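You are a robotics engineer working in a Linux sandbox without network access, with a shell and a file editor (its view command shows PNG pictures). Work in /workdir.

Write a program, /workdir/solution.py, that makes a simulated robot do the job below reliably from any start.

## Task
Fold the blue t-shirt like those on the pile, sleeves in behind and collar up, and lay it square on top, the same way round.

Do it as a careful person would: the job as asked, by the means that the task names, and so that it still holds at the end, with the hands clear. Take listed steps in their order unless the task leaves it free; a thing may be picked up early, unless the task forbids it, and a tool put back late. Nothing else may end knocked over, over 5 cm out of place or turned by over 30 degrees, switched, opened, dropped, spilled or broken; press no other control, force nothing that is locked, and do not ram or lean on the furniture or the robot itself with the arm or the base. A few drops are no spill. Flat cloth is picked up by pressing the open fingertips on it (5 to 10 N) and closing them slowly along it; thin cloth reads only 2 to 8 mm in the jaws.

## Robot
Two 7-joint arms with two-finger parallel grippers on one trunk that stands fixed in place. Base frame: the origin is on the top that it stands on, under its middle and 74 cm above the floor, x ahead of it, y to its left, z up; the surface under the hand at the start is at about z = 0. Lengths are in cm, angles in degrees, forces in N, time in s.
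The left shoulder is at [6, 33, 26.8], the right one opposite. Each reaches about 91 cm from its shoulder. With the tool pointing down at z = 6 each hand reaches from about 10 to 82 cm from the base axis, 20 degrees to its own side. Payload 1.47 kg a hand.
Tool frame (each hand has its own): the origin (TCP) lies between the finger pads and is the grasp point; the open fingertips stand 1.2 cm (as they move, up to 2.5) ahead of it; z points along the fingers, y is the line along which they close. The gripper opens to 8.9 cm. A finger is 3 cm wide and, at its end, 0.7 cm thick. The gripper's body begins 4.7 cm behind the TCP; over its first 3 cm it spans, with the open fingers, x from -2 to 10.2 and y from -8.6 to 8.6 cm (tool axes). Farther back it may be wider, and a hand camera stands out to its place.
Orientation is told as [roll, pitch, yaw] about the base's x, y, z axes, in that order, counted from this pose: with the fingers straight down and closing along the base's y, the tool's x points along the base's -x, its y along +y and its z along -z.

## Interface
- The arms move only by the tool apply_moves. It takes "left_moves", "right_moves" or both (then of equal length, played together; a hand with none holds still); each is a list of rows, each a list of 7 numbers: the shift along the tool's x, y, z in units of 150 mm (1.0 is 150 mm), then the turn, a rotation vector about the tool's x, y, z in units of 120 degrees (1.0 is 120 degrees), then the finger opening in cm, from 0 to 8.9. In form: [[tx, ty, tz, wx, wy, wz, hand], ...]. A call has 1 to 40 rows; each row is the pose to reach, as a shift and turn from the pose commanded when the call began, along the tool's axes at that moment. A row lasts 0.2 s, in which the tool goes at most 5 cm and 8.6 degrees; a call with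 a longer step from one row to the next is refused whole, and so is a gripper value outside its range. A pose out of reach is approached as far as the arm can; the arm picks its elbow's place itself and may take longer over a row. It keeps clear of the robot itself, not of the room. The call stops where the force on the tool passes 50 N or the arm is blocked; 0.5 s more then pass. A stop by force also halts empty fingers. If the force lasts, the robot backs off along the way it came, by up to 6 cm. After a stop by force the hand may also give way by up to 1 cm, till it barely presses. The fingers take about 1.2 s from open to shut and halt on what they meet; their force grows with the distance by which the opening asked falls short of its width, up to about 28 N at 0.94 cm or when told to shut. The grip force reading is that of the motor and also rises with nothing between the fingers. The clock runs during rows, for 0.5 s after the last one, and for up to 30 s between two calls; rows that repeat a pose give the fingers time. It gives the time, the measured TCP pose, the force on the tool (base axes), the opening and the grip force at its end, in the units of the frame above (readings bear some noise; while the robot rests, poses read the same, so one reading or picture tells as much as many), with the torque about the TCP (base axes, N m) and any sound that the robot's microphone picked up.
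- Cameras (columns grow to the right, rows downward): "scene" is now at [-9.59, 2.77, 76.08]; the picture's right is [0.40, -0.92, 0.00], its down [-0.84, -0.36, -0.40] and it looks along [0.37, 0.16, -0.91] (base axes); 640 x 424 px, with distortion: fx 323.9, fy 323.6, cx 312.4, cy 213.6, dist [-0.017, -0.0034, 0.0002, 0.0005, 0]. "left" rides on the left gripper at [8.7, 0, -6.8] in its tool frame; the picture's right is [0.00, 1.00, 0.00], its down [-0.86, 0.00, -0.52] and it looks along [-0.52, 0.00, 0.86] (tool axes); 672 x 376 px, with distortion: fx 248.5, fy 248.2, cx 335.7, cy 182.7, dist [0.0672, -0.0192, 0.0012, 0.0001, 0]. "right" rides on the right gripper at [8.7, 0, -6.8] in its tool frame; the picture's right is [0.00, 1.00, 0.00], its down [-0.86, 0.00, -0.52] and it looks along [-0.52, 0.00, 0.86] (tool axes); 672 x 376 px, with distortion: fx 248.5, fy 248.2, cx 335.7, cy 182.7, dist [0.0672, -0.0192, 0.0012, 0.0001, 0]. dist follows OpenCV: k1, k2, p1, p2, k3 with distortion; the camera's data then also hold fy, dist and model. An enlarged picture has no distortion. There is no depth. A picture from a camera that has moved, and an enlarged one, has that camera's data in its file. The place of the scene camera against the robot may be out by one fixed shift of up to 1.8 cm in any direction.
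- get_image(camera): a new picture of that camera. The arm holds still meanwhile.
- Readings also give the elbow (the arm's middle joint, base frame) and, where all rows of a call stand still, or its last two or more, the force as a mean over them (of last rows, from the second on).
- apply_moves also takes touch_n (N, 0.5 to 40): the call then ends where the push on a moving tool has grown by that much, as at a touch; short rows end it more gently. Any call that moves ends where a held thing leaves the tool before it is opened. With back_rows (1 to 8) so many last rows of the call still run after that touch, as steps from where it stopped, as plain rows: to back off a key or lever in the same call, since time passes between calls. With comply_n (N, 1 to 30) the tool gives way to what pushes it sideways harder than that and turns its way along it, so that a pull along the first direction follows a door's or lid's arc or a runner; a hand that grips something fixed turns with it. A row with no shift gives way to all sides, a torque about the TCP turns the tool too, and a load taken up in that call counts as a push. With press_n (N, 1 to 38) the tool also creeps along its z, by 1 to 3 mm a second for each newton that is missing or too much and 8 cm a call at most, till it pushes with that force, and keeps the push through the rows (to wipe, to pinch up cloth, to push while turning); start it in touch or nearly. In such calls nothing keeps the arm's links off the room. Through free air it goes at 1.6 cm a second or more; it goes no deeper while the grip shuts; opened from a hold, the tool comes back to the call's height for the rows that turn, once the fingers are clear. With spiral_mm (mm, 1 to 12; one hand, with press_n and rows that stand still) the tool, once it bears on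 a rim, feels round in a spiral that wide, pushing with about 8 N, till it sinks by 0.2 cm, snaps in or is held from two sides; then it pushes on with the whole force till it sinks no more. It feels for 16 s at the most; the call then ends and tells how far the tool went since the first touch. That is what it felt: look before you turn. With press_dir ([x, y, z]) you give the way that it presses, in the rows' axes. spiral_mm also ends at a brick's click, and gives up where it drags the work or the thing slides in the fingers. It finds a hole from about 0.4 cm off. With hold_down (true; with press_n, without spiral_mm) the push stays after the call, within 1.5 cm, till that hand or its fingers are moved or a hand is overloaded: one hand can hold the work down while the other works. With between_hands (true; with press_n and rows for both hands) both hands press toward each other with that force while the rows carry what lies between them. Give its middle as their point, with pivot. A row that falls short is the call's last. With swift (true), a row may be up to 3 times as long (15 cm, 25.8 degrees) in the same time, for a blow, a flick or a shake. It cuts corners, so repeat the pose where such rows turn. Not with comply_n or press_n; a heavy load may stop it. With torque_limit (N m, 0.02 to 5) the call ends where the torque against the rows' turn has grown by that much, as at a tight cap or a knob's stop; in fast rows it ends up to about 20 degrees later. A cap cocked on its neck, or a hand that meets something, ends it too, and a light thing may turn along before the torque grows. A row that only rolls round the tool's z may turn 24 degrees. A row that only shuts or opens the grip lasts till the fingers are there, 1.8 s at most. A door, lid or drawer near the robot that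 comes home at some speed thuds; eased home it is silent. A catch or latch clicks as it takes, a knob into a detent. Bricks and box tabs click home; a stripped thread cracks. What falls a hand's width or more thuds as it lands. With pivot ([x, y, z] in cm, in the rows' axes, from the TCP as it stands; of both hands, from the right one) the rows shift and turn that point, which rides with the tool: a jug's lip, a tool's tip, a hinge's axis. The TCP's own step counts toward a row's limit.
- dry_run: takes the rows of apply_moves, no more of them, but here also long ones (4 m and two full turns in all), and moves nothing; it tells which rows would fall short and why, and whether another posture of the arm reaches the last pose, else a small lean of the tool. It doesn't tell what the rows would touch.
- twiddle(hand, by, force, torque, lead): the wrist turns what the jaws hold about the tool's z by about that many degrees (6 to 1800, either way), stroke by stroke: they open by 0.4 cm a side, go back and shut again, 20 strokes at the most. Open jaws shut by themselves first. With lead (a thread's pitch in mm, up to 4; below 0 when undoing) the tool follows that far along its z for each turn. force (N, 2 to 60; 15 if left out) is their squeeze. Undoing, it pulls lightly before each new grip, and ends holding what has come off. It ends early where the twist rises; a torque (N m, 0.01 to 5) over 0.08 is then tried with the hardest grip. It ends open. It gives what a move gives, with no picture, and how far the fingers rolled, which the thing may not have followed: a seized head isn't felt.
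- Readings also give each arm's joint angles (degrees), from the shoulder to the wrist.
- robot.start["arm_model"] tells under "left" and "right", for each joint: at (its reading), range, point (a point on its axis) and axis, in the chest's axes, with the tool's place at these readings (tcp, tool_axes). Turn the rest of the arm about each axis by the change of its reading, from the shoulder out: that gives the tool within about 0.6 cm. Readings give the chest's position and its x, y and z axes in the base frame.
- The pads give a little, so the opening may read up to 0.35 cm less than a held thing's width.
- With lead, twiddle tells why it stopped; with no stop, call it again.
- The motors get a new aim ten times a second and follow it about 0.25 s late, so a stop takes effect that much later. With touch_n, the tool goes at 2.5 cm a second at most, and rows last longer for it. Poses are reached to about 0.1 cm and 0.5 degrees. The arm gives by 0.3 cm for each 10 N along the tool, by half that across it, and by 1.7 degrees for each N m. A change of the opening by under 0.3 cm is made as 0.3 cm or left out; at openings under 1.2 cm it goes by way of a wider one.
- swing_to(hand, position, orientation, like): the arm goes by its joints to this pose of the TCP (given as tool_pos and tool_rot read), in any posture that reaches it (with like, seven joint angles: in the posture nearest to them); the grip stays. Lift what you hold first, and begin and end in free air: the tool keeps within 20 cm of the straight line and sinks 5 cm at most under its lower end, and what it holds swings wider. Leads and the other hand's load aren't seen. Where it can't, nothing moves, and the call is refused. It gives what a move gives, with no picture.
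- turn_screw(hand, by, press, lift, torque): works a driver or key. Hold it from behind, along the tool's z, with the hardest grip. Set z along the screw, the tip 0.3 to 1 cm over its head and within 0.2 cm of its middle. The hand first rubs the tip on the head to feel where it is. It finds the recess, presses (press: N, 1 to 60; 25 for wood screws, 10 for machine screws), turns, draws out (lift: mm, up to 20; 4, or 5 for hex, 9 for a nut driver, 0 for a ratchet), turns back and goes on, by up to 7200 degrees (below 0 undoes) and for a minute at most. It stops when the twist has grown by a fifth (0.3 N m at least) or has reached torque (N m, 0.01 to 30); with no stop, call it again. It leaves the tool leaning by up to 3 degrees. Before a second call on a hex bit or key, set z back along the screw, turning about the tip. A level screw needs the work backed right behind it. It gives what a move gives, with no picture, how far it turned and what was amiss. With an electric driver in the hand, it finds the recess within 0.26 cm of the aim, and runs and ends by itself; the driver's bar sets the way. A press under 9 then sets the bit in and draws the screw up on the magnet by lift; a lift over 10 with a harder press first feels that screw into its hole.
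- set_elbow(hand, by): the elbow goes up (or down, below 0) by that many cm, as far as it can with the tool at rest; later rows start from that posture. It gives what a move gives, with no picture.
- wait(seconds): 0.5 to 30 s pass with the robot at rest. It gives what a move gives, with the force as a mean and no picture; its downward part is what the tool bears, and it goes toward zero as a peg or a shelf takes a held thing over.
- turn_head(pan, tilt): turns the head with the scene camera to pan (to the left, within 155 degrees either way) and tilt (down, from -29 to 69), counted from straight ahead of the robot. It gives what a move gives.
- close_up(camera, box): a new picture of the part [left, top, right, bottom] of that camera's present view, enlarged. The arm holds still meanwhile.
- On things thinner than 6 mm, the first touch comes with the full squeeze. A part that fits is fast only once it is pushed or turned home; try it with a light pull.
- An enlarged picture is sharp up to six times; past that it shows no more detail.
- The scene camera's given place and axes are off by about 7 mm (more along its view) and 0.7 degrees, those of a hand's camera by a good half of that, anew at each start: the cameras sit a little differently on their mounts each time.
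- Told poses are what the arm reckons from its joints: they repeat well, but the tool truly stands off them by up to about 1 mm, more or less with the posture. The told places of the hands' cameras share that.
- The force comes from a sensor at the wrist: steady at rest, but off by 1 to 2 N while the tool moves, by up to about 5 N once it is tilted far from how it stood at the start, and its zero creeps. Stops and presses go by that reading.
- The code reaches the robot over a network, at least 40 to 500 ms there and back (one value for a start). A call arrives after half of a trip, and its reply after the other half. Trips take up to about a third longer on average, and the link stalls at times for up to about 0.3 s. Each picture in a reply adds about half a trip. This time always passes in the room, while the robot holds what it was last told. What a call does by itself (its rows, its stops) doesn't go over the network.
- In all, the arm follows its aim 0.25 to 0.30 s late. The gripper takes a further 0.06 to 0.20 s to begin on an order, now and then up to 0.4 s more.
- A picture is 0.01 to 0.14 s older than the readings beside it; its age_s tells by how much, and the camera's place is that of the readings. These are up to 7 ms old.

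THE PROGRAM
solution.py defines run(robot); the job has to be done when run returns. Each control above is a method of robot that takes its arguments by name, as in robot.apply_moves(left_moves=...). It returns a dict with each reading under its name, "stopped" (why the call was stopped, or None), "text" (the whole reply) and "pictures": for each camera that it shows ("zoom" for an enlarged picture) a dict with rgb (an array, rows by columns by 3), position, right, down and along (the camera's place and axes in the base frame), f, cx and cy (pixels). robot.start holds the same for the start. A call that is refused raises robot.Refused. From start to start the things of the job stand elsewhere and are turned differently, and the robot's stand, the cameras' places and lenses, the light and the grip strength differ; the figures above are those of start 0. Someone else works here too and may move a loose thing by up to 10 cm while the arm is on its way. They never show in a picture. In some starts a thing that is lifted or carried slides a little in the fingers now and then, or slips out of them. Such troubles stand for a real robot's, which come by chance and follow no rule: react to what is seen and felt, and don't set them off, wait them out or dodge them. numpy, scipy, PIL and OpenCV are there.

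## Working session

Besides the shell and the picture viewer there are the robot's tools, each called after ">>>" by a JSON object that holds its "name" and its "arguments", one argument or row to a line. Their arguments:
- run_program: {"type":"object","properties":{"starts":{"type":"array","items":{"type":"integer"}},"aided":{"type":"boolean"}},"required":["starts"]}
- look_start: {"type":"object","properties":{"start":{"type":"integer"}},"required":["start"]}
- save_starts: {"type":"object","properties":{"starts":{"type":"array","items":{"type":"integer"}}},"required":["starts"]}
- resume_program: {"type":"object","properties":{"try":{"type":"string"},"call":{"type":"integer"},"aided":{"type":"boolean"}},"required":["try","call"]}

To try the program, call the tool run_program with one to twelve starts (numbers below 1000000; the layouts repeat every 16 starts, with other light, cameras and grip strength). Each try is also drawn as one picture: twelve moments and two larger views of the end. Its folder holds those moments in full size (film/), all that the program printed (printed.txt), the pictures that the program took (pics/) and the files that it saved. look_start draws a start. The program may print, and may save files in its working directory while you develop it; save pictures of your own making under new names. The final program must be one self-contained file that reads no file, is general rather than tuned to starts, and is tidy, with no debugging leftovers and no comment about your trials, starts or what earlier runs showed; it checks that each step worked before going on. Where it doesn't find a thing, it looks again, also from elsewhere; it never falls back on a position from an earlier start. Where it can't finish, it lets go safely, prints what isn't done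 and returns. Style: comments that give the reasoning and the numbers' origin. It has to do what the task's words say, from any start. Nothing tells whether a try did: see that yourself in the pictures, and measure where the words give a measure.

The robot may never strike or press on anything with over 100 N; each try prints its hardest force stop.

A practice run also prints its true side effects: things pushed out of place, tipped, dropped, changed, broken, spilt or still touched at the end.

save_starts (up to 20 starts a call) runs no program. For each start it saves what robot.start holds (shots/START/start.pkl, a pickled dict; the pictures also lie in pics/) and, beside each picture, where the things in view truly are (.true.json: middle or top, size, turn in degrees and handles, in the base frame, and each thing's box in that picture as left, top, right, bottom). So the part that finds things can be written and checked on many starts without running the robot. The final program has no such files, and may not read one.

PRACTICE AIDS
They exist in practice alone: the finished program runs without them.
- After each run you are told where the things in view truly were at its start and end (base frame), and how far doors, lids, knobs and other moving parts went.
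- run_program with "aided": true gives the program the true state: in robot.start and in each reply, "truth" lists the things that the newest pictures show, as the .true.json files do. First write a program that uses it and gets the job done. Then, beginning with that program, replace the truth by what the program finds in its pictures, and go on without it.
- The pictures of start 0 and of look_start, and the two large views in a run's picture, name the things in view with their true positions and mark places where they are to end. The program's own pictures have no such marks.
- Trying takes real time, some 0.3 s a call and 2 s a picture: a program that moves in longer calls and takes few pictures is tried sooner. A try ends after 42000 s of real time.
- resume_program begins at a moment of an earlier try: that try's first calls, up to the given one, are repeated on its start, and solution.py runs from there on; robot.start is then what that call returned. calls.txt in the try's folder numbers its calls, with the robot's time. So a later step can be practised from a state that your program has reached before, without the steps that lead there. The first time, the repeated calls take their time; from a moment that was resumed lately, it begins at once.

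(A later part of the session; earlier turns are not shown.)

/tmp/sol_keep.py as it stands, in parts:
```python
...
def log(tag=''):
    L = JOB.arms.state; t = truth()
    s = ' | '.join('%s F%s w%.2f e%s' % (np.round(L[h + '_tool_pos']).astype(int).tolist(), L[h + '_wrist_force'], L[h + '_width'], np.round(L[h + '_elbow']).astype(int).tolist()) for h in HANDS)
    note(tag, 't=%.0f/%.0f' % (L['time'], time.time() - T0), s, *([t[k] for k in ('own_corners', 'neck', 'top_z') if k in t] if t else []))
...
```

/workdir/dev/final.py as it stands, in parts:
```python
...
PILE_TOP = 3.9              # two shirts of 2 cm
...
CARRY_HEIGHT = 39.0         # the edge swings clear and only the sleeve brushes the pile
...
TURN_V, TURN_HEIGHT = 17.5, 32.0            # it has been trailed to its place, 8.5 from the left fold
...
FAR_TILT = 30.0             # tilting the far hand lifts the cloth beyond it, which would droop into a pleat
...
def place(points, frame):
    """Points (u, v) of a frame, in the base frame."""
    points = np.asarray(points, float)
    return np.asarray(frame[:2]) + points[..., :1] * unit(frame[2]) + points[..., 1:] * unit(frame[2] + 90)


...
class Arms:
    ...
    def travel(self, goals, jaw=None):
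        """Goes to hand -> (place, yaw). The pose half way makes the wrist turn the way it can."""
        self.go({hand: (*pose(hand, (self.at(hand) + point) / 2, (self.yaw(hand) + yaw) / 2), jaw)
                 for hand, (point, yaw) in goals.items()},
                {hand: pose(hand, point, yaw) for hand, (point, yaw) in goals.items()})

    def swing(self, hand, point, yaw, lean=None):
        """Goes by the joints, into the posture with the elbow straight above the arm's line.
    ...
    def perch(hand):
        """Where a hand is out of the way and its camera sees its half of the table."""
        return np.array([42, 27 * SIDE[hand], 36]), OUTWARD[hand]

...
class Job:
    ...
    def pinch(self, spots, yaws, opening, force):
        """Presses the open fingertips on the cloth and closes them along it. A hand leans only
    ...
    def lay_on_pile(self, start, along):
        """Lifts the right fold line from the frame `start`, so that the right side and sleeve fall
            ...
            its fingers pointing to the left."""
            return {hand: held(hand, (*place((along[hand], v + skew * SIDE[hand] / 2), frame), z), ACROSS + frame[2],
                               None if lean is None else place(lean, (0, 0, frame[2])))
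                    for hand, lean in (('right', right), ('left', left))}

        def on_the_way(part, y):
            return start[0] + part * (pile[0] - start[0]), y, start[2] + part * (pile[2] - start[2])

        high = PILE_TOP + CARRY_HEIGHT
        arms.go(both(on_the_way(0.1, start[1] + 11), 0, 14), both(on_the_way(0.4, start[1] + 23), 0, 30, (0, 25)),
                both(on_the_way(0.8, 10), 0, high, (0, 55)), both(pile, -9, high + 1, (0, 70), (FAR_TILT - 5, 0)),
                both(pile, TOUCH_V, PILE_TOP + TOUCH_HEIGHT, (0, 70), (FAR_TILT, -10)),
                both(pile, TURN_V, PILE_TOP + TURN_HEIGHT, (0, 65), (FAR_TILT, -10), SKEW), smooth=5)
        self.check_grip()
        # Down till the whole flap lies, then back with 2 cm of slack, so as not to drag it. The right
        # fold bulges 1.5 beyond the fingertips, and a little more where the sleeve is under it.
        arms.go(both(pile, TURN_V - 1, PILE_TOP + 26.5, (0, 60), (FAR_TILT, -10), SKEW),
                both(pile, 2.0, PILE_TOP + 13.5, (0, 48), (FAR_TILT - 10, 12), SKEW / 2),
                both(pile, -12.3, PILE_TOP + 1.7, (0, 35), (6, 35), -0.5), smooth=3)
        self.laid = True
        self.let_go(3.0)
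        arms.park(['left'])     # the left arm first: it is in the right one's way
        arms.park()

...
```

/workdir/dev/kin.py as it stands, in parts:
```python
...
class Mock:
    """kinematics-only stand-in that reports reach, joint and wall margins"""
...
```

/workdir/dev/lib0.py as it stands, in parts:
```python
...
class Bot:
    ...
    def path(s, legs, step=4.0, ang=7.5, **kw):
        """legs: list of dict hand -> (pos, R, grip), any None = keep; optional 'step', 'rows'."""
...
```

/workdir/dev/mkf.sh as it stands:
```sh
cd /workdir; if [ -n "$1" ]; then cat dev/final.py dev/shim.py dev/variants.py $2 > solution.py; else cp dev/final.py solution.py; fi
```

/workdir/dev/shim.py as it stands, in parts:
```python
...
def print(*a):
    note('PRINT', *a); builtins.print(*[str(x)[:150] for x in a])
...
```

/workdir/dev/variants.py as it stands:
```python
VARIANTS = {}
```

```bash
cd /workdir && sed -n 42,66p dev/kin.py; cp dev/final_040.py solution.py; python3 dev/replay.py 1 runs/038_start109 v > /tmp/a.txt 2>&1; sh dev/mkf.sh; python3 dev/replay.py 1 runs/038_start109 v > /tmp/b.txt 2>&1; diff /tmp/a.txt /tmp/b.txt | cut -c1-260 | head -40; rm -f log.txt; md5sum solution.py dev/final.py; python3 -m pyflakes solution.py
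```

```text
    def apply_moves(s,left_moves=None,right_moves=None,**kw):
        s.n+=1; mv={h:m for h,m in(('left',left_moves),('right',right_moves)) if m}
        base={h:fk(h,s.q[h])[:2] for h in mv}; n=len(next(iter(mv.values()))); s.t+=0.2*n+.5
        st={h:dict(err=0,ang=0,ex=99,ey=-99,j4=0,j4m=999,j6=-99,j7=0,j5=0) for h in mv}; gap=999; prev={h:np.zeros(6) for h in mv}
        k=3 if kw.get('swift') else 1
        for i in range(n):
            for h in mv:
                r=np.array(mv[h][i]); p0,R=base[h]
                assert np.linalg.norm(r[:3]-prev[h][:3])*15<=5.0*k, 'step'
                assert np.degrees((Rot.from_rotvec(np.radians(r[3:6]*120))*Rot.from_rotvec(np.radians(prev[h][3:6]*120)).inv()).magnitude())<=(24 if np.abs(r[3:5]-prev[h][3:5]).max()<1e-3 else 8.6*k), 'turn'
                prev[h]=r[:6]
                s.q[h],e,a,P=ik(h,s.q[h],p0+R@r[:3]*15,R@Rot.from_rotvec(np.radians(r[3:6]*120)).as_matrix()); s.w[h]=r[6]
                d=st[h]; q=s.q[h]
                d['err']=max(d['err'],e); d['ang']=max(d['ang'],a); d['ex']=min(d['ex'],P[3][0]); d['ey']=max(d['ey'],P[3][1],P[4][1]); d['j4']=max(d['j4'],q[3]); d['j4m']=min(d['j4m'],q[3]); d['j6']=max(d['j6'],q[5]); d['j7']=max(d['j7'],abs(q[6])); d['j5']=max(d['j5'],abs(q[4]))
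            pts=[]
            for h in s.q:
                p,R,P,A=fk(h,s.q[h]); ch=[P[0]-[0,0,22],P[0],P[3],P[4],P[6],p-6*R[:,2]]
                pts.append(np.vstack([np.linspace(a,b,6) for a,b in zip(ch,ch[1:])]))
            g=np.linalg.norm(pts[0][:,None]-pts[1][None],axis=2).min()
            if g<gap: gap=g; gat=fk('right',s.q['right'])[0].round()
        for h,d in st.items():
            bad=[k for k,c in(('REACH',d['err']>.3 or d['ang']>1),('WALL',d['ex']<-7),('J4',d['j4']>174),('J6',d['j6']>170),('J7',d['j7']>168),('J5',d['j5']>165),('GAP',gap<15)) if c]
            if bad: s.worst.append((s.n,h,bad))
            if bad or s.verbose: print('   mock call',s.n,h,' '.join(f'{k}={v:.0f}' for k,v in d.items()),'gap=%.0f'%gap,*([gat] if gap<15 else []),fk(h,s.q[h])[0].round(0),*bad)
        return s.rep()
49,53c49,53
<    mock call 37 left err=0 ang=0 ex=13 ey=58 j4=82 j4m=53 j6=103 j7=63 j5=20 gap=16 [49. 58. 38.]
<    mock call 37 right err=0 ang=0 ex=-4 ey=22 j4=169 j4m=64 j6=68 j7=34 j5=81 gap=16 [24. 47. 37.]
<    mock call 38 left err=0 ang=0 ex=11 ey=57 j4=117 j4m=83 j6=93 j7=51 j5=33 gap=16 [56. 25.  8.]
<    mock call 38 right err=0 ang=0 ex=12 ey=22 j4=119 j4m=65 j6=29 j7=16 j5=70 gap=16 [30. 20.  8.]
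<    mock call 39 left err=0 ang=0 ex=25 ey=27 j4=99 j4m=88 j6=85 j7=51 j5=33 gap=20 [57. 21. 15.]
---
>    mock call 37 left err=0 ang=0 ex=-2 ey=54 j4=121 j4m=53 j6=95 j7=63 j5=20 gap=17 [48. 57. 38.]
>    mock call 37 right err=0 ang=0 ex=-4 ey=22 j4=169 j4m=64 j6=68 j7=34 j5=81 gap=17 [24. 47. 37.]
>    mock call 38 left err=0 ang=0 ex=-1 ey=54 j4=140 j4m=105 j6=69 j7=59 j5=41 gap=19 [56. 25.  8.]
>    mock call 38 right err=0 ang=0 ex=12 ey=22 j4=119 j4m=65 j6=29 j7=16 j5=70 gap=19 [30. 20.  8.]
>    mock call 39 left err=0 ang=0 ex=23 ey=28 j4=105 j4m=96 j6=80 j7=59 j5=41 gap=20 [56. 20. 14.]
55c55
<    mock call 40 left err=0 ang=0 ex=0 ey=33 j4=119 j4m=92 j6=85 j7=98 j5=26 gap=22 [42. 27. 36.]
---
>    mock call 40 left err=0 ang=0 ex=-0 ey=32 j4=120 j4m=99 j6=85 j7=97 j5=32 gap=21 [42. 27. 36.]
6227aa1b6e6f443a851d23d62652fbc8  solution.py
6227aa1b6e6f443a851d23d62652fbc8  dev/final.py
python3.13: No module named pyflakes
```

```bash
cd /workdir && cat > dev/ext.py <<'E'
import sys, itertools, numpy as np; sys.path.insert(0,'/workdir/dev')
from kin import *
for f in sys.argv[1:]:
  ns={}; exec(open(f).read(),ns); print(f)
  for dx,dy,da in itertools.product((-3,3),(-2,3),(-5,9)):
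    m=Mock(1,None,verbose=False); J=ns['Job'](m); A=J.arms; J.check_grip=lambda:None
    for h in ('right','left'): A.swing(h,*A.perch(h))
    spots={'right':np.array([26.,-24]),'left':np.array([51.,-24])}
    A.travel({'right': ((*spots['right'] + (2, -8), 16), 180.),'left': ((*spots['left'] + (0, 8), 18), 180.)})
    J.check_unmoved=lambda *a:None; J.pinch(spots,{'left':180,'right':180},5,8)
    J.pile.frame=ns['WORK']+(dx,dy,da); print(dx,dy,da)
    J.lay_on_pile(np.array([36.5,-24,0]),{'left':14.8,'right':-11.6})
E
python3 dev/ext.py dev/final_040.py dev/final.py
```

```text
dev/final_040.py
-3 -2 -5
   mock call 8 left err=0 ang=0 ex=8 ey=54 j4=90 j4m=57 j6=102 j7=62 j5=18 gap=13 [22. 46. 37.] [48. 54. 38.] GAP
   mock call 8 right err=0 ang=0 ex=-5 ey=22 j4=170 j4m=72 j6=68 j7=40 j5=86 gap=13 [22. 46. 37.] [22. 46. 37.] GAP
   mock call 9 left err=0 ang=0 ex=7 ey=54 j4=128 j4m=91 j6=92 j7=55 j5=35 gap=13 [22. 46. 36.] [50. 21.  8.] GAP
   mock call 9 right err=0 ang=0 ex=9 ey=22 j4=126 j4m=73 j6=18 j7=22 j5=84 gap=13 [22. 46. 36.] [24. 19.  8.] GAP
-3 -2 9
   mock call 8 left err=0 ang=0 ex=6 ey=56 j4=98 j4m=57 j6=102 j7=62 j5=18 gap=15 [19. 43. 37.] [42. 57. 38.] GAP
   mock call 8 right err=0 ang=0 ex=-4 ey=19 j4=170 j4m=79 j6=69 j7=37 j5=82 gap=15 [19. 43. 37.] [19. 43. 37.] GAP
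   mock call 9 left err=0 ang=0 ex=5 ey=56 j4=127 j4m=100 j6=89 j7=57 j5=31 gap=15 [19. 43. 36.] [53. 25.  8.] GAP
   mock call 9 right err=0 ang=0 ex=10 ey=19 j4=125 j4m=80 j6=32 j7=20 j5=74 gap=15 [19. 43. 36.] [28. 17.  8.] GAP
-3 3 -5
   mock call 8 left err=0 ang=0 ex=9 ey=59 j4=86 j4m=57 j6=102 j7=62 j5=18 gap=10 [22. 51. 37.] [48. 59. 38.] GAP
   mock call 8 right err=0 ang=0 ex=-5 ey=27 j4=170 j4m=51 j6=68 j7=40 j5=83 gap=10 [22. 51. 37.] [22. 51. 37.] GAP
   mock call 9 left err=0 ang=0 ex=9 ey=58 j4=129 j4m=83 j6=95 j7=52 j5=38 gap=10 [22. 51. 36.] [50. 26.  8.] GAP
   mock call 9 right err=0 ang=0 ex=10 ey=27 j4=118 j4m=52 j6=23 j7=36 j5=74 gap=10 [22. 51. 36.] [24. 24.  8.] GAP
-3 3 9
   mock call 8 left err=0 ang=0 ex=8 ey=60 j4=91 j4m=57 j6=102 j7=62 j5=18 gap=14 [19. 48. 37.] [42. 62. 38.] GAP
   mock call 8 right err=0 ang=0 ex=-4 ey=24 j4=170 j4m=62 j6=69 j7=37 j5=81 gap=14 [19. 48. 37.] [19. 48. 37.] GAP
   mock call 9 left err=0 ang=0 ex=7 ey=60 j4=126 j4m=92 j6=91 j7=54 j5=33 gap=14 [19. 48. 36.] [53. 30.  8.] GAP
   mock call 9 right err=0 ang=0 ex=11 ey=24 j4=116 j4m=63 j6=34 j7=14 j5=70 gap=14 [19. 48. 36.] [28. 22.  8.] GAP
3 -2 -5
   mock call 8 left err=0 ang=0 ex=15 ey=55 j4=77 j4m=57 j6=102 j7=62 j5=18 gap=15 [28. 46. 37.] [54. 54. 38.] GAP
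   mock call 8 right err=0 ang=0 ex=-3 ey=22 j4=170 j4m=65 j6=67 j7=39 j5=84 gap=15 [28. 46. 37.] [28. 46. 37.] GAP
3 -2 9
3 3 -5
   mock call 8 left err=0 ang=0 ex=16 ey=59 j4=77 j4m=57 j6=103 j7=62 j5=18 gap=12 [28. 51. 37.] [54. 59. 38.] GAP
   mock call 8 right err=0 ang=0 ex=-3 ey=27 j4=170 j4m=38 j6=67 j7=39 j5=81 gap=12 [28. 51. 37.] [28. 51. 37.] GAP
   mock call 9 left err=0 ang=0 ex=14 ey=59 j4=116 j4m=68 j6=98 j7=46 j5=36 gap=13 [28. 51. 36.] [56. 26.  8.] GAP
   mock call 9 right err=0 ang=0 ex=12 ey=27 j4=113 j4m=40 j6=31 j7=36 j5=69 gap=13 [28. 51. 36.] [30. 24.  8.] GAP
3 3 9
dev/final.py
-3 -2 -5
-3 -2 9
   mock call 8 left err=0 ang=0 ex=-10 ey=53 j4=131 j4m=57 j6=94 j7=62 j5=18 gap=18 [41. 56. 38.] WALL
   mock call 9 left err=0 ang=0 ex=-10 ey=53 j4=149 j4m=109 j6=71 j7=64 j5=38 gap=17 [53. 25.  8.] WALL
-3 3 -5
-3 3 9
   mock call 8 left err=0 ang=0 ex=-7 ey=57 j4=126 j4m=57 j6=95 j7=62 j5=18 gap=18 [41. 61. 38.] WALL
3 -2 -5
3 -2 9
3 3 -5
3 3 9
```

```bash
cd /workdir && python3 - <<'E'
import glob,re,numpy as np
F=[]
for f in sorted(glob.glob('runs/0[23]*/log.txt')):
    if int(f[5:8])<28: continue
    L=[l for l in open(f) if l.startswith('pin [')]
    if L:
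        v=[float(x) for x in re.findall(r'-?[\d.]+',L[-1][:L[-1].index(']')])]; F.append(v)
F=np.array(F); a=np.radians(F[:,2]); x=F[:,0]+14.8*np.cos(a)-19*np.sin(a)
print(len(F),F.mean(0).round(1),F.std(0).round(1),F.min(0),F.max(0)); print(np.sort(x).round(1))
E
grep -h "stop:" runs/0*/log.txt | cut -c1-250 | head -20; grep -h "grip:lay_on_pile" runs/037*/log.txt | cut -c1-200 | head -12
```

```text
36 [38.4 35.8 13.3] [0.6 0.2 0.8] [36.72 35.44 11.64] [39.4  36.3  15.03]
[46.9 47.3 47.7 47.8 47.8 48.  48.  48.1 48.1 48.2 48.2 48.2 48.3 48.3
 48.4 48.4 48.4 48.4 48.4 48.5 48.5 48.5 48.5 48.6 48.6 48.6 48.7 48.7
 48.8 48.8 48.9 49.1 49.1 49.2 49.2 49.3]
stop: stopped in row 1 (left hand): the held thing left the tool;  t=231/3231 [42, 53, 2] F[0.3, -0.3, -0.1] w8.88 e[17, 38, 54] | [42, -27, 36] F[0.1, -0.2, -0.6] w8.88 e[0, -32, 56] [[27.9, -27.3, 0.2], [36.1, -13.6, 0.1], [38.7, 8.1, 0.1], [37.3, 
grip:lay_on_pile t=120/1736 [48, 57, 37] F[-1.3, -0.3, -0.4] w0.72 e[13, 37, 56] | [25, 47, 35] F[1.2, 0.5, -1.2] w0.59 e[13, -11, 46] [[23.8, 49.5, 29.1], [29.4, 34.8, 6.2], [33.1, 27.1, 4.4], [30.6,
grip:lay_on_pile t=124/1765 [46, 57, 37] F[-2.5, -1.6, -0.4] w0.48 e[11, 36, 56] | [23, 47, 35] F[3.8, 0.6, 0.9] w0.44 e[12, -11, 46] [[28.9, 50.2, 30.3], [28.6, 35.2, 5.8], [32.4, 27.7, 4.4], [33.5, 
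grip:lay_on_pile t=125/1723 [49, 57, 37] F[-1.1, -0.7, -0.4] w0.67 e[14, 37, 55] | [25, 47, 36] F[2.7, 1.0, 1.4] w0.48 e[13, -11, 46] [[25.7, 50.5, 30.9], [30.9, 33.9, 7.2], [31.0, 27.2, 5.0], [37.2, 
grip:lay_on_pile t=148/1780 [47, 58, 37] F[-3.4, -1.4, -0.2] w0.35 e[12, 37, 56] | [25, 47, 36] F[2.8, -0.3, -0.3] w0.63 e[13, -11, 45] [[28.9, 51.6, 30.6], [27.0, 37.5, 6.3], [33.6, 30.4, 4.0], [31.5
grip:lay_on_pile t=171/2006 [48, 57, 37] F[-2.2, -1.3, -0.2] w0.41 e[12, 37, 56] | [25, 46, 36] F[2.7, -1.3, -0.2] w0.43 e[13, -11, 46] [[26.1, 49.1, 28.2], [29.8, 33.3, 5.3], [35.4, 28.2, 4.0], [31.7
grip:lay_on_pile t=127/1798 [48, 57, 37] F[-2.5, -0.9, -0.9] w0.67 e[13, 37, 55] | [24, 47, 36] F[1.4, 3.1, 2.0] w0.48 e[12, -11, 46] [[24.2, 49.4, 26.4], [27.8, 38.3, 6.3], [32.7, 28.4, 4.1], [31.0, 
grip:lay_on_pile t=131/1790 [46, 57, 37] F[-1.2, -1.1, -1.1] w0.53 e[11, 36, 56] | [23, 47, 36] F[0.5, 0.7, -0.1] w0.53 e[12, -12, 47] [[24.8, 49.8, 28.9], [24.2, 34.6, 6.5], [30.5, 26.5, 4.1], [30.7,
grip:lay_on_pile t=169/1865 [47, 58, 37] F[-2.4, -1.3, -0.3] w0.60 e[13, 37, 55] | [24, 47, 35] F[2.2, 0.7, -0.6] w0.52 e[13, -11, 46] [[24.3, 49.3, 26.1], [27.4, 36.8, 5.0], [33.5, 28.9, 4.6], [31.0,
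grip:lay_on_pile t=166/2030 [47, 57, 37] F[-0.4, -0.4, -0.9] w0.61 e[12, 37, 56] | [24, 46, 36] F[2.7, 0.7, -1.2] w0.61 e[13, -12, 47] [[25.3, 48.5, 31.5], [27.5, 32.9, 6.6], [31.1, 24.9, 4.8], [32.0,
grip:lay_on_pile t=171/1984 [47, 57, 37] F[-0.8, -0.5, -0.7] w0.60 e[12, 37, 56] | [24, 47, 35] F[1.0, 0.1, -0.7] w0.60 e[12, -11, 46] [[23.1, 49.0, 26.6], [26.9, 36.7, 6.5], [33.4, 26.6, 4.1], [29.3,
grip:lay_on_pile t=147/1731 [48, 57, 37] F[-1.5, -0.7, -1.2] w0.65 e[12, 37, 56] | [24, 47, 36] F[1.6, 0.8, -1.1] w0.75 e[12, -11, 46] [[26.7, 51.1, 32.2], [25.6, 37.0, 5.9], [31.3, 28.8, 4.1], [29.9,
grip:lay_on_pile t=126/1845 [47, 57, 38] F[-1.1, -0.5, -1.3] w0.45 e[12, 37, 56] | [24, 47, 35] F[0.7, -1.0, -0.6] w0.45 e[12, -11, 46] [[26.0, 49.3, 30.8], [34.8, 31.7, 4.5], [34.8, 25.4, 4.0], [40.8
```

```bash
cd /workdir && python3 - <<'E'
s=open('dev/final.py').read()
a=s.index("        high = PILE_TOP + CARRY_HEIGHT\n"); b=s.index("        self.laid = True\n")
t=s[a:b].replace("(FAR_TILT - 5, 0)","(tilt - 5, 0)").replace("(FAR_TILT, -10)","(tilt, -10)").replace("(FAR_TILT - 10, 12)","(tilt - 10, 12)")
t=t.replace("        high = PILE_TOP + CARRY_HEIGHT\n","""        high = PILE_TOP + CARRY_HEIGHT
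        # The tilt draws the left elbow back. If the pile lies near, less of it keeps the elbow off the wall.
        tilt = np.interp(place((along['left'], TURN_V), pile)[0], [42, 47], [18, FAR_TILT])
""")
open('dev/final.py','w').write(s[:a]+t+s[b:])
E
python3 dev/ext.py dev/final.py; sh dev/mkf.sh; python3 dev/replay.py 1 runs/038_start109; rm -f log.txt; awk 'length>120' dev/final.py; diff dev/final_040.py dev/final.py; cp dev/final.py dev/final_052.py; md5sum solution.py
```

```text
dev/final.py
-3 -2 -5
-3 -2 9
-3 3 -5
-3 3 9
3 -2 -5
3 -2 9
3 3 -5
3 3 9
[] sim 134
73c73,74
< FAR_INSET = 3.3             # half fold to far pinch: a finger's width; more would curl into a pleat
---
> FAR_INSET = 3.3             # half fold to far pinch: a finger's width, just behind the fold's bulge
> FAR_TILT = 30.0             # tilting the far hand lifts the cloth beyond it, which would droop into a pleat
697a699,706
>     def pinch_deeper(self, hand):
>         """Opens where it presses, which spreads the cloth again, and takes a wider and firmer pinch."""
>         arms = self.arms
>         arms.go({hand: (None, None, 6.5)})
>         arms.move({hand: (), 'rows': 3}, press_n=10.0)
>         arms.move({hand: (None, None, 0.0)}, press_n=10.0)
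>         self.check_grip()
> 
813a823,825
>         for _ in range(2):      # held by the upper plies alone, the half fold would roll inward
>             if arms.width('left') < 0.5:
>                 self.pinch_deeper('left')
825,826c837,839
<         def both(frame, v, z, right_lean, left_lean=None, skew=0.0):
<             """The right arm reaches the pile only with its fingers pointing to the left."""
---
>         def both(frame, v, z, right=None, left=None, skew=0.0):
>             """`right` and `left` are leans, as (u, v). The right arm reaches the pile only with
>             its fingers pointing to the left."""
828,829c841,842
<                                None if lean is None else lean * unit(frame[2] + 90))
<                     for hand, lean in (('right', right_lean), ('left', left_lean))}
---
>                                None if lean is None else place(lean, (0, 0, frame[2])))
>                     for hand, lean in (('right', right), ('left', left))}
835,838c848,853
<         arms.go(both(on_the_way(0.1, start[1] + 11), 0, 14, None), both(on_the_way(0.4, start[1] + 23), 0, 30, 25),
<                 both(on_the_way(0.8, 10), 0, high, 55), both(pile, -9, high + 1, 70),
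<                 both(pile, TOUCH_V, PILE_TOP + TOUCH_HEIGHT, 70, -10),
<                 both(pile, TURN_V, PILE_TOP + TURN_HEIGHT, 65, -10, SKEW), smooth=5)
---
>         # The tilt draws the left elbow back. If the pile lies near, less of it keeps the elbow off the wall.
>         tilt = np.interp(place((along['left'], TURN_V), pile)[0], [42, 47], [18, FAR_TILT])
>         arms.go(both(on_the_way(0.1, start[1] + 11), 0, 14), both(on_the_way(0.4, start[1] + 23), 0, 30, (0, 25)),
>                 both(on_the_way(0.8, 10), 0, high, (0, 55)), both(pile, -9, high + 1, (0, 70), (tilt - 5, 0)),
>                 both(pile, TOUCH_V, PILE_TOP + TOUCH_HEIGHT, (0, 70), (tilt, -10)),
>                 both(pile, TURN_V, PILE_TOP + TURN_HEIGHT, (0, 65), (tilt, -10), SKEW), smooth=5)
842,844c857,859
<         arms.go(both(pile, TURN_V - 1, PILE_TOP + 26.5, 60, -10, SKEW),
<                 both(pile, 2.0, PILE_TOP + 13.5, 48, 12, SKEW / 2),
<                 both(pile, -12.3, PILE_TOP + 1.7, 35, 35, -0.5), smooth=3)
---
>         arms.go(both(pile, TURN_V - 1, PILE_TOP + 26.5, (0, 60), (tilt, -10), SKEW),
>                 both(pile, 2.0, PILE_TOP + 13.5, (0, 48), (tilt - 10, 12), SKEW / 2),
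>                 both(pile, -12.3, PILE_TOP + 1.7, (0, 35), (6, 35), -0.5), smooth=3)
480a05cec50d9561f7d124dcaae9b290  solution.py
```

>>> {"name": "run_program", "arguments": {
  "starts": [166,167,168,169,170,171,172,173,174,175,176,177],
  "aided": false
}}

```text
start 166: the program ran to its end; ended at 161 s after 75 calls; force stops 0; side effects: none; picture: runs/052_start166/film.png
truly, at the start (base frame, cm): blue t-shirt middle [35.1, 8.6, 0.8], its own corners (two of the hem, then the upper outer ends) [[53.8, -9.8, 1.6], [47.5, 25.7, 1.6], [17.8, 33.2, 0.3], [27.9, -6.5, 0.9]], the middle of its top edge [17.5, 1.7, 0.6], 55% lying open; folded blue t-shirt middle [38.4, 62.0, 2.9], turned 94.0 degrees; folded blue t-shirt middle [36.9, 61.2, 0.9], turned 91.0 degrees
truly, at the end (base frame, cm): blue t-shirt middle [39.1, 62.2, 5.0], its own corners (two of the hem, then the upper outer ends) [[27.3, 56.2, 4.2], [26.9, 66.0, 4.5], [31.1, 55.5, 4.0], [33.4, 66.5, 4.9]], the middle of its top edge [20.5, 61.0, 4.1], 30% lying open
The shirt lies folded on the pile.

start 167: the program ran to its end; ended at 98 s after 57 calls; force stops 0; side effects: none; picture: runs/052_start167/film.png
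truly, at the start (base frame, cm): blue t-shirt middle [32.0, 0.4, 0.8], its own corners (two of the hem, then the upper outer ends) [[50.0, -18.6, 1.6], [45.0, 17.1, 1.6], [15.6, 25.6, 0.3], [24.3, -14.4, 0.9]], the middle of its top edge [14.2, -5.9, 0.6], 55% lying open
truly, at the end (base frame, cm): blue t-shirt middle [47.4, -8.8, 1.0], its own corners (two of the hem, then the upper outer ends) [[30.2, -30.6, 0.2], [39.1, 8.8, 0.4], [43.6, 12.0, 0.1], [40.9, -33.6, 0.3]], the middle of its top edge [31.5, -10.7, 0.7], 44% lying open
Trouble: the shoulders do not lie flat.
Trouble: the shoulders do not lie flat.
Trouble: the shoulders do not lie flat.
Trouble: the shoulders do not lie flat.
Trouble: the shoulders do not lie flat.
Not done: the shirt is not folded and not on the pile.

start 168: the program ran to its end; ended at 196 s after 91 calls; force stops 0; side effects: none; picture: runs/052_start168/film.png
truly, at the start (base frame, cm): blue t-shirt middle [31.7, -3.1, 0.8], its own corners (two of the hem, then the upper outer ends) [[46.4, -24.8, 1.6], [47.3, 11.2, 1.6], [19.6, 24.4, 0.3], [21.7, -16.5, 0.9]], the middle of its top edge [13.1, -6.4, 0.6], 55% lying open
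truly, at the end (base frame, cm): blue t-shirt middle [26.0, 59.2, 5.2], its own corners (two of the hem, then the upper outer ends) [[15.4, 50.9, 4.1], [15.9, 58.0, 4.5], [20.6, 50.6, 4.0], [18.1, 60.9, 5.2]], the middle of its top edge [8.4, 52.7, 4.1], 29% lying open
The shirt lies folded on the pile.

start 169: the program ran to its end; ended at 169 s after 75 calls; force stops 0; side effects: none; picture: runs/052_start169/film.png
truly, at the start (base frame, cm): blue t-shirt middle [28.1, -3.6, 0.8], its own corners (two of the hem, then the upper outer ends) [[47.2, -21.6, 1.6], [40.2, 13.8, 1.6], [10.4, 20.7, 0.3], [21.2, -18.7, 0.9]], the middle of its top edge [10.6, -10.8, 0.6], 55% lying open
truly, at the end (base frame, cm): blue t-shirt middle [37.5, 56.9, 5.5], its own corners (two of the hem, then the upper outer ends) [[25.6, 50.7, 4.3], [32.1, 55.8, 4.5], [31.2, 49.0, 4.0], [38.5, 48.7, 5.2]], the middle of its top edge [17.8, 55.5, 4.1], 29% lying open; folded blue t-shirt middle [34.7, 56.4, 2.9], turned 96.0 degrees
The shirt lies folded on the pile.

start 170: the program ran to its end; ended at 203 s after 90 calls; force stops 0; side effects: none; picture: runs/052_start170/film.png
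truly, at the start (base frame, cm): blue t-shirt middle [27.5, -4.9, 0.8], its own corners (two of the hem, then the upper outer ends) [[47.8, -21.4, 1.6], [38.3, 13.4, 1.6], [7.9, 18.0, 0.3], [21.7, -20.5, 0.9]], the middle of its top edge [10.6, -13.4, 0.6], 55% lying open
truly, at the end (base frame, cm): blue t-shirt middle [29.1, 57.7, 5.0], its own corners (two of the hem, then the upper outer ends) [[17.2, 51.6, 4.1], [17.4, 59.0, 4.4], [20.1, 51.5, 4.0], [23.9, 62.0, 4.8]], the middle of its top edge [10.6, 56.6, 4.1], 30% lying open
The shirt lies folded on the pile.

start 171: the program ran to its end; ended at 205 s after 92 calls; force stops 0; side effects: none; picture: runs/052_start171/film.png
truly, at the start (base frame, cm): blue t-shirt middle [33.7, 19.1, 0.8], its own corners (two of the hem, then the upper outer ends) [[49.0, -2.1, 1.6], [48.8, 33.9, 1.6], [20.8, 46.3, 0.3], [24.1, 5.5, 0.9]], the middle of its top edge [15.2, 15.3, 0.6], 55% lying open; folded blue t-shirt middle [27.4, 75.0, 2.9], turned 75.0 degrees
truly, at the end (base frame, cm): blue t-shirt middle [28.4, 75.3, 5.1], its own corners (two of the hem, then the upper outer ends) [[18.0, 72.2, 5.9], [19.5, 79.3, 4.4], [16.8, 72.4, 4.0], [26.1, 63.8, 4.6]], the middle of its top edge [12.9, 80.6, 4.1], 29% lying open
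The shirt lies folded on the pile.

start 172: the program ran to its end; ended at 161 s after 75 calls; force stops 0; side effects: none; picture: runs/052_start172/film.png
truly, at the start (base frame, cm): blue t-shirt middle [33.2, 7.9, 0.8], its own corners (two of the hem, then the upper outer ends) [[51.7, -10.5, 1.6], [45.7, 25.0, 1.6], [16.0, 32.7, 0.3], [25.9, -7.0, 0.9]], the middle of its top edge [15.5, 1.2, 0.6], 55% lying open
truly, at the end (base frame, cm): blue t-shirt middle [33.7, 61.2, 5.1], its own corners (two of the hem, then the upper outer ends) [[25.0, 50.5, 4.7], [23.1, 61.5, 4.4], [27.6, 54.1, 4.0], [27.2, 63.7, 5.0]], the middle of its top edge [15.1, 57.7, 4.1], 30% lying open
The shirt lies folded on the pile.

start 173: the program ran to its end; ended at 167 s after 75 calls; force stops 0; side effects: none; picture: runs/052_start173/film.png
truly, at the start (base frame, cm): blue t-shirt middle [29.2, -1.8, 0.8], its own corners (two of the hem, then the upper outer ends) [[45.9, -22.0, 1.6], [43.3, 14.0, 1.6], [14.4, 24.5, 0.3], [20.5, -16.0, 0.9]], the middle of its top edge [10.9, -6.9, 0.6], 55% lying open
truly, at the end (base frame, cm): blue t-shirt middle [38.6, 53.9, 5.3], its own corners (two of the hem, then the upper outer ends) [[27.6, 46.9, 4.4], [31.2, 52.5, 4.5], [31.1, 45.1, 4.0], [31.8, 57.2, 5.2]], the middle of its top edge [19.2, 51.7, 4.1], 30% lying open; folded blue t-shirt middle [36.3, 53.3, 2.9], turned 98.0 degrees; folded blue t-shirt middle [34.9, 52.2, 0.9], turned 96.0 degrees
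The shirt lies folded on the pile.

start 174: the program ran to its end; ended at 198 s after 77 calls; force stops 0; side effects: none; picture: runs/052_start174/film.png
truly, at the start (base frame, cm): blue t-shirt middle [31.8, 17.0, 0.8], its own corners (two of the hem, then the upper outer ends) [[48.0, -3.5, 1.6], [46.3, 32.5, 1.6], [17.7, 43.7, 0.3], [22.8, 3.0, 0.9]], the middle of its top edge [13.4, 12.4, 0.6], 55% lying open
truly, at the end (base frame, cm): blue t-shirt middle [28.7, 71.3, 5.1], its own corners (two of the hem, then the upper outer ends) [[24.7, 59.9, 4.8], [17.9, 68.7, 4.5], [24.8, 63.0, 4.0], [20.4, 71.1, 5.2]], the middle of its top edge [11.4, 64.7, 4.2], 30% lying open
The shirt lies folded on the pile.

start 175: the program ran to its end; ended at 161 s after 77 calls; force stops 0; side effects: none; picture: runs/052_start175/film.png
truly, at the start (base frame, cm): blue t-shirt middle [35.0, 10.7, 0.8], its own corners (two of the hem, then the upper outer ends) [[51.3, -9.8, 1.6], [49.4, 26.2, 1.6], [20.8, 37.3, 0.3], [26.0, -3.3, 0.9]], the middle of its top edge [16.7, 6.1, 0.6], 55% lying open
truly, at the end (base frame, cm): blue t-shirt middle [38.6, 68.2, 5.1], its own corners (two of the hem, then the upper outer ends) [[24.1, 63.6, 4.1], [29.4, 70.7, 4.4], [29.2, 61.8, 4.0], [32.8, 73.1, 5.0]], the middle of its top edge [20.0, 71.6, 4.1], 29% lying open
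The shirt lies folded on the pile.

start 176: the program ran to its end; ended at 236 s after 93 calls; force stops 0; side effects: none; picture: runs/052_start176/film.png
truly, at the start (base frame, cm): blue t-shirt middle [29.4, 14.8, 0.8], its own corners (two of the hem, then the upper outer ends) [[41.3, -8.5, 1.6], [46.5, 27.2, 1.6], [20.6, 43.6, 0.3], [17.8, 2.8, 0.9]], the middle of its top edge [10.5, 13.8, 0.6], 55% lying open
truly, at the end (base frame, cm): blue t-shirt middle [28.8, 74.0, 5.0], its own corners (two of the hem, then the upper outer ends) [[19.0, 67.5, 5.8], [18.1, 78.1, 4.3], [19.8, 69.3, 4.0], [23.8, 78.8, 4.9]], the middle of its top edge [10.9, 79.3, 4.1], 29% lying open
The shirt lies folded on the pile.

start 177: the program ran to its end; ended at 207 s after 91 calls; force stops 0; side effects: none; picture: runs/052_start177/film.png
truly, at the start (base frame, cm): blue t-shirt middle [27.6, -5.7, 0.8], its own corners (two of the hem, then the upper outer ends) [[46.4, -23.9, 1.6], [39.9, 11.5, 1.6], [10.1, 18.8, 0.3], [20.5, -20.8, 0.9]], the middle of its top edge [10.0, -12.7, 0.6], 55% lying open
truly, at the end (base frame, cm): blue t-shirt middle [22.9, 56.6, 5.1], its own corners (two of the hem, then the upper outer ends) [[8.5, 51.2, 4.2], [14.6, 56.9, 5.2], [13.6, 50.6, 4.0], [16.6, 60.3, 5.5]], the middle of its top edge [4.1, 59.1, 4.1], 29% lying open
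The shirt lies folded on the pile.
```

```bash
cd /workdir; rm -f /tmp/m.png /tmp/e.png; python3 dev/eu.py 052
```

```text
      left n/m/f | right n/m/f | far l/m/r | neck l/r
166 [ 14.8  14.3  13.7 -13.8 -13.7 -14.2  18.2  17.6  17.6 -18.4 -18.6] LxW 36.3 x 28.2 over 0.5 short 1.0 | end 36.4 x 28.2
167 no packet IndexError('list index out of range')
168 [ 14.2  13.7  13.4 -14.2 -14.1 -14.2  19.8  18.4  18.6 -17.7 -17.2] LxW 36.4 x 27.9 over 1.2 short 1.4 | end 36.1 x 27.7
169 [ 14.1  13.7  12.7 -13.9 -13.6 -13.8  19.4  19.8  18.4 -18.1 -18.3] LxW 37.4 x 27.3 over 1.2 short 1.6 | end 37.5 x 27.2
170 [ 14.3  14.1  13.5 -14.4 -14.2 -14.3  17.4  17.4  17.1 -18.8 -18.7] LxW 36.1 x 28.2 over 0.2 short 1.5 | end 36.2 x 28.2
171 [ 13.6  13.5  12.9 -13.7 -13.7 -13.6  17.2  16.9  16.9 -18.2 -18.2] LxW 35.2 x 27.0 over -0.4 short 1.7 | end 35.1 x 27.1
172 [ 14.6  14.4  13.8 -14.6 -14.5 -14.5  18.9  18.1  17.5 -18.3 -18.4] LxW 36.5 x 28.8 over 0.3 short 1.1 | end 36.3 x 28.7
173 [ 13.4  13.2  12.5 -13.9 -13.6 -13.9  18.8  18.9  17.9 -18.4 -17.8] LxW 36.7 x 26.9 over 0.3 short 1.8 | end 36.7 x 26.9
174 [ 14.1  13.7  13.3 -13.9 -13.7 -13.6  18.9  17.9  17.1 -17.7 -17.9] LxW 35.8 x 27.4 over 0.3 short 1.5 | end 35.6 x 27.4
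175 [ 13.8  14.1  13.5 -13.8 -13.4 -13.5  19.4  18.5  18.1 -18.3 -17.8] LxW 36.7 x 27.4 over 0.8 short 0.9 | end 36.8 x 27.3
176 [ 14.2  13.8  13.5 -14.2 -14.1 -14.2  19.2  18.3  17.7 -18.1 -17.8] LxW 36.3 x 28.0 over 0.6 short 0.9 | end 36.2 x 28.0
177 [ 13.2  13.4  13.6 -14.7 -13.8 -13.7  19.2  18.7  17.9 -17.8 -16.9] LxW 36.0 x 27.5 over 0.6 short 1.7 | end 35.4 x 27.4
mean [ 14.0  13.8  13.3 -14.1 -13.9 -14.0  18.8  18.2  17.7 -18.2 -18.0] 
sd   [0.5 0.4 0.4 0.3 0.3 0.3 0.8 0.8 0.5 0.3 0.5] 
bare [ 14.1  13.6  13.2 -13.7 -13.6 -13.6  17.7  17.8  17.3 -17.3 -17.2]
```

View /tmp/m.png

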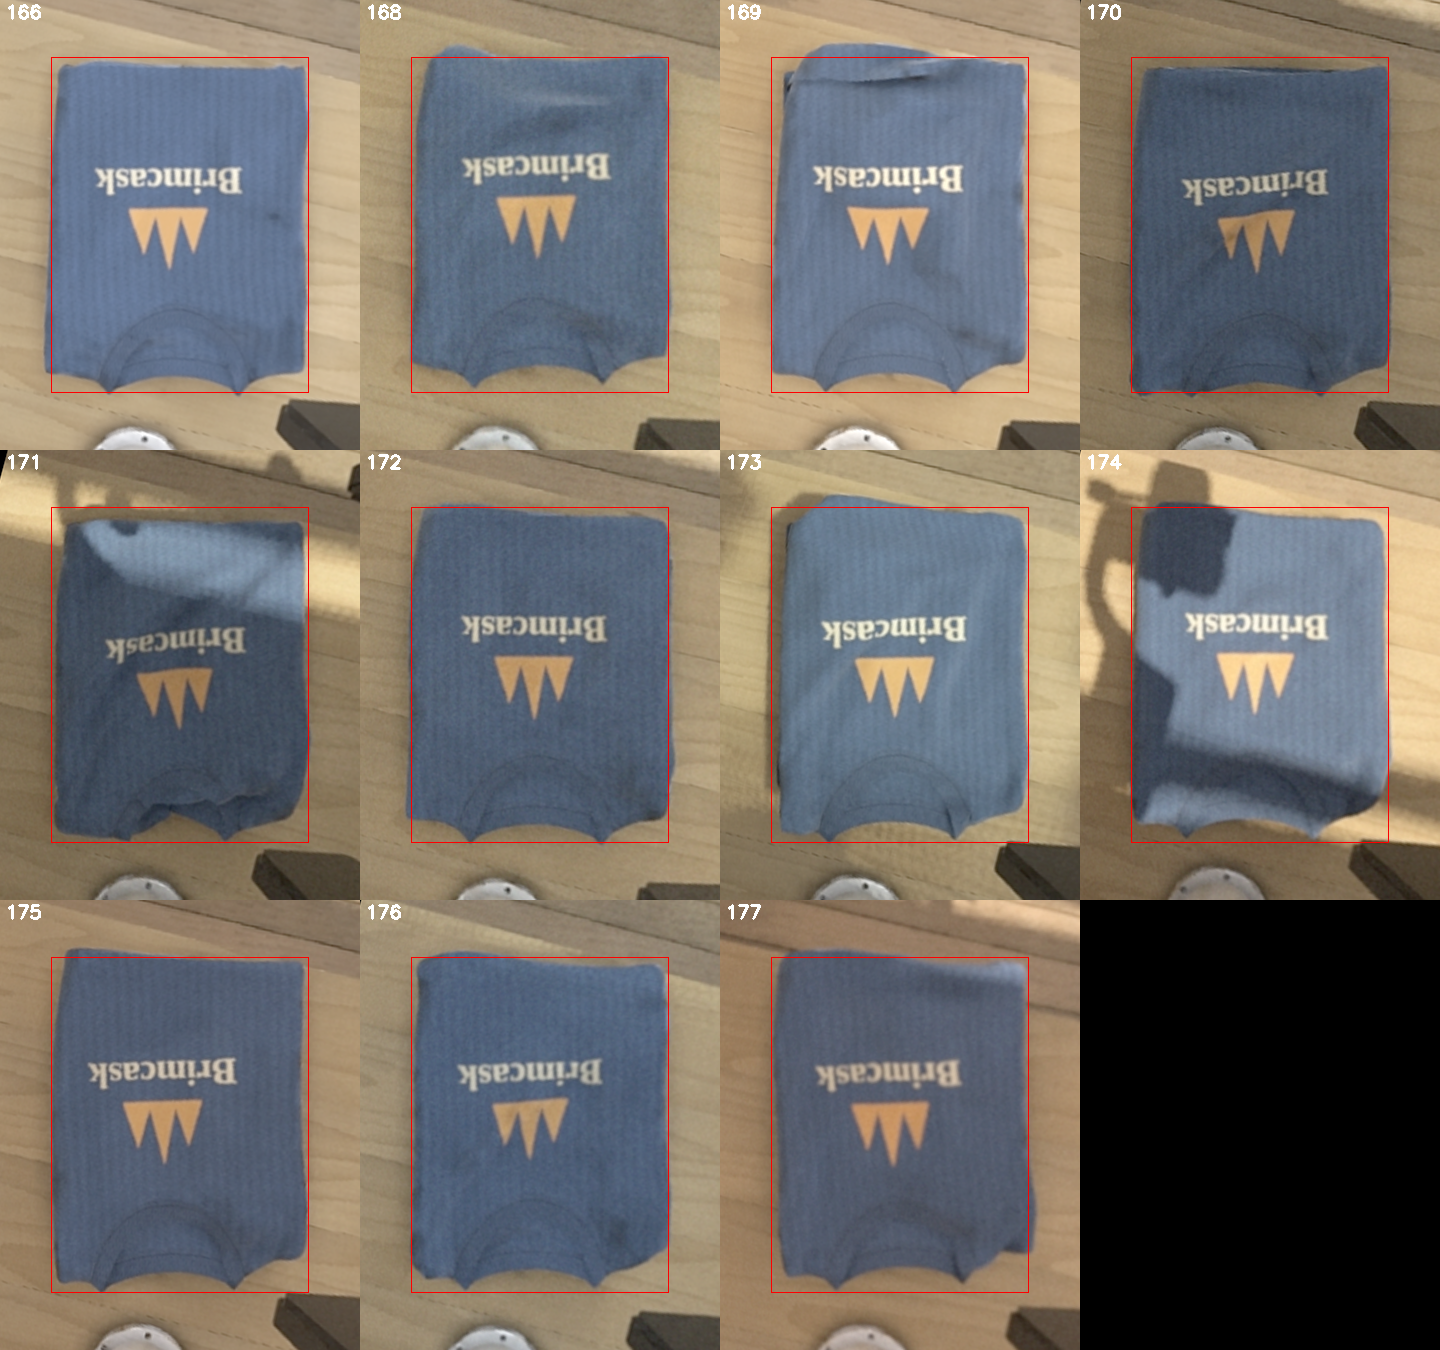

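View /workdir/runs/052_start167/film.png

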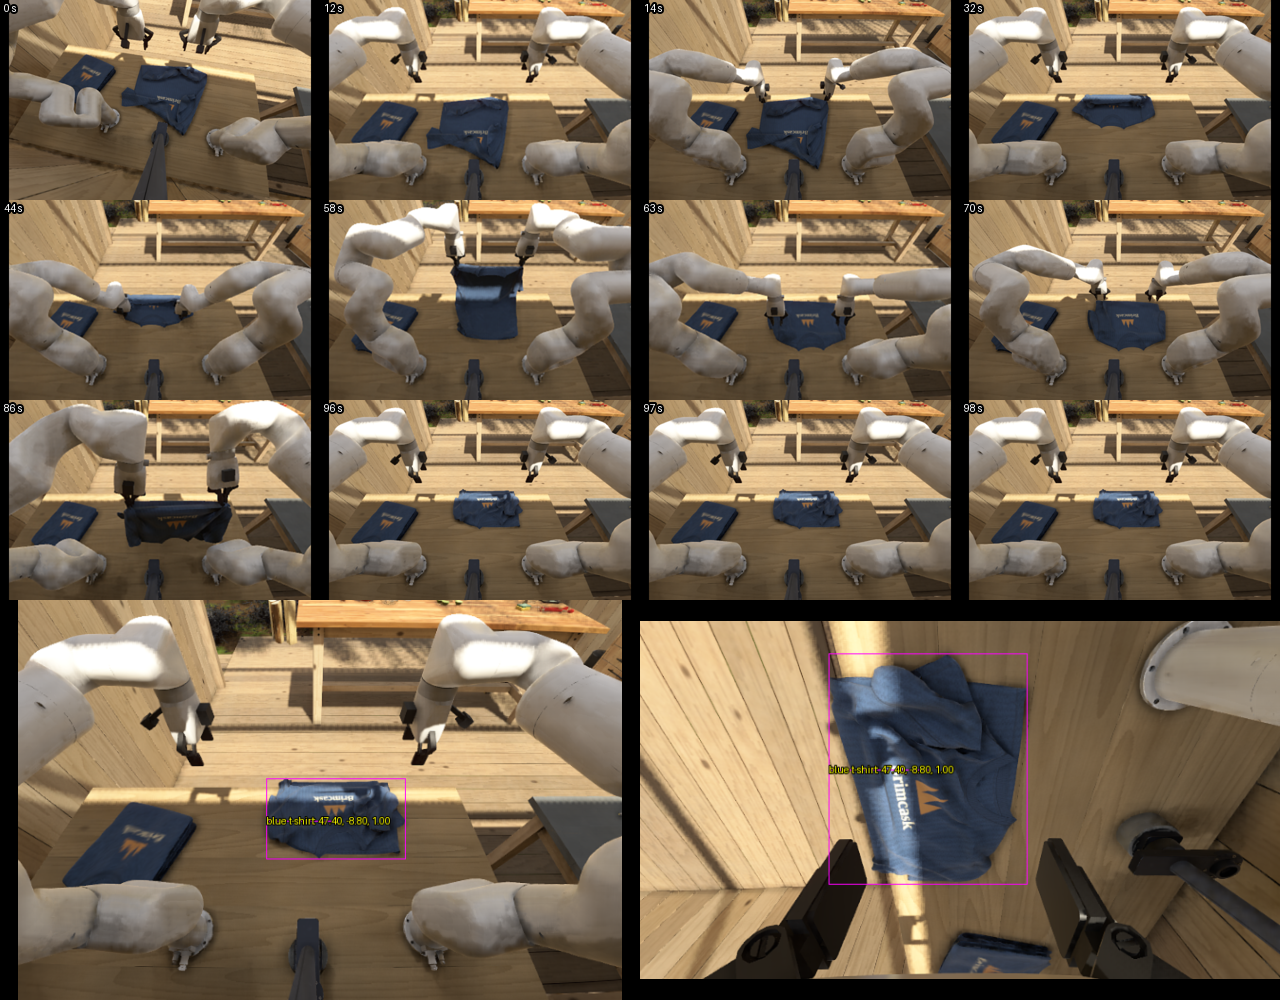

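```bash
cd /workdir && cat dev/hs.py; ls runs/052_start167/pics | grep png | tr '\n' ' '; ls runs/052_start171/pics | grep png | tr '\n' ' '; cat dev/vis.py | head -40
```

```text
"""hs.py DIR:i,j,k ... : orthos of the i-th surveys"""
import sys,glob; sys.path.insert(0,'/workdir/dev')
from vis import *
ims=[]
for a in sys.argv[1:]:
    d,idx=a.split(':'); st=d; d=f'runs/{d}/pics/'
    rs=[g for g in sorted(glob.glob(d+'*_right.png')) if abs(load(g)["position"][2]-42.8)<1 and '/000_' not in g]
    for i in map(int,idx.split(',')):
        if i>=len(rs): continue
        f=rs[i]; n=int(f.split('/')[-1][:3]); l=load(d+'%03d_left.png'%(n-1)); r=load(f)
        a=ortho(l,0.8,10,62,-46,28,5); b=ortho(r,0.8,10,62,-46,28,5); b[:,:140]=a[:,:140]
        im=grid((255*(b/255.)**0.7).astype('u1'),10,62,-46,28,5); cv2.putText(im,st[-2:]+':%d'%i,(30,30),0,.6,(255,255,255),2); ims.append(im)
while len(ims)%4: ims.append(ims[0]*0)
Image.fromarray(np.vstack([np.hstack(ims[i:i+4]) for i in range(0,len(ims),4)])).save('/tmp/m.png')
000_left.png 000_right.png 000_scene.png 006_scene.png 007_left.png 008_right.png 010_scene.png 019_scene.png 020_left.png 021_right.png 023_scene.png 033_scene.png 038_scene.png 039_left.png 040_right.png 042_scene.png 054_scene.png 055_left.png 056_right.png 057_scene.png 058_left.png 059_right.png 060_scene.png 061_left.png 062_right.png 063_scene.png 064_left.png 065_right.png 066_scene.png 067_left.png 068_right.png 000_left.png 000_right.png 000_scene.png 005_scene.png 006_left.png 007_right.png 009_scene.png 018_scene.png 019_left.png 020_right.png 022_scene.png 032_scene.png 037_scene.png 038_left.png 039_right.png 041_left.png 043_left.png 054_left.png 065_left.png 067_left.png 071_scene.png 072_left.png 073_right.png 076_scene.png 081_scene.png 091_left.png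 101_left.png 110_left.png import numpy as np, cv2, json, pickle
from PIL import Image
def project(p,P):
    d=np.asarray(P,float)-np.asarray(p['position'])
    z=d@np.asarray(p['along']); zz=np.maximum(z,1e-3)
    x=d@np.asarray(p['right'])/zz; y=d@np.asarray(p['down'])/zz
    k=p.get('dist')
    ok=z>1
    if k is not None:
        r2=x*x+y*y; ok=ok&(r2<3.0)
        g=1+k[0]*r2+k[1]*r2**2+k[4]*r2**3
        x,y=x*g+2*k[2]*x*y+k[3]*(r2+2*x*x), y*g+k[2]*(r2+2*y*y)+2*k[3]*x*y
    u=p['f']*x+p['cx']; v=p.get('fy',p['f'])*y+p['cy']
    return np.where(ok,u,-1e4),np.where(ok,v,-1e4)
def ortho(p,z=0.5,x0=-25,x1=75,y0=-65,y1=100,s=6):
    xs=x1-(np.arange(int((x1-x0)*s))+.5)/s; ys=y1-(np.arange(int((y1-y0)*s))+.5)/s
    X,Y=np.meshgrid(xs,ys,indexing='ij')
    u,v=project(p,np.stack([X,Y,np.full_like(X,z)],-1))
    return cv2.remap(p['rgb'],u.astype('f4'),v.astype('f4'),cv2.INTER_LINEAR)
def grid(im,x0=-25,x1=75,y0=-65,y1=100,s=6,step=10):
    im=np.ascontiguousarray(im); ov=im.copy()
    for x in range(int(np.ceil(x0/step))*step,int(x1)+1,step):
        r=int((x1-x)*s); cv2.line(ov,(0,r),(im.shape[1],r),(255,255,255),1); cv2.putText(im,str(x),(2,r-2),0,.4,(255,255,0),1);cv2.putText(ov,str(x),(2,r-2),0,.4,(255,255,0),1)
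    for y in range(int(np.ceil(y0/step))*step,int(y1)+1,step):
        c=int((y1-y)*s); cv2.line(ov,(c,0),(c,im.shape[0]),(255,255,255),1); cv2.putText(im,str(y),(c+2,12),0,.4,(255,255,0),1);cv2.putText(ov,str(y),(c+2,12),0,.4,(255,255,0),1)
    return cv2.addWeighted(im,.75,ov,.25,0)
def load(path):
    if path.endswith('.pkl'): return pickle.load(open(path,'rb'))
    p=json.load(open(path[:-4]+'.json')); p['rgb']=np.array(Image.open(path).convert('RGB')); return p
```

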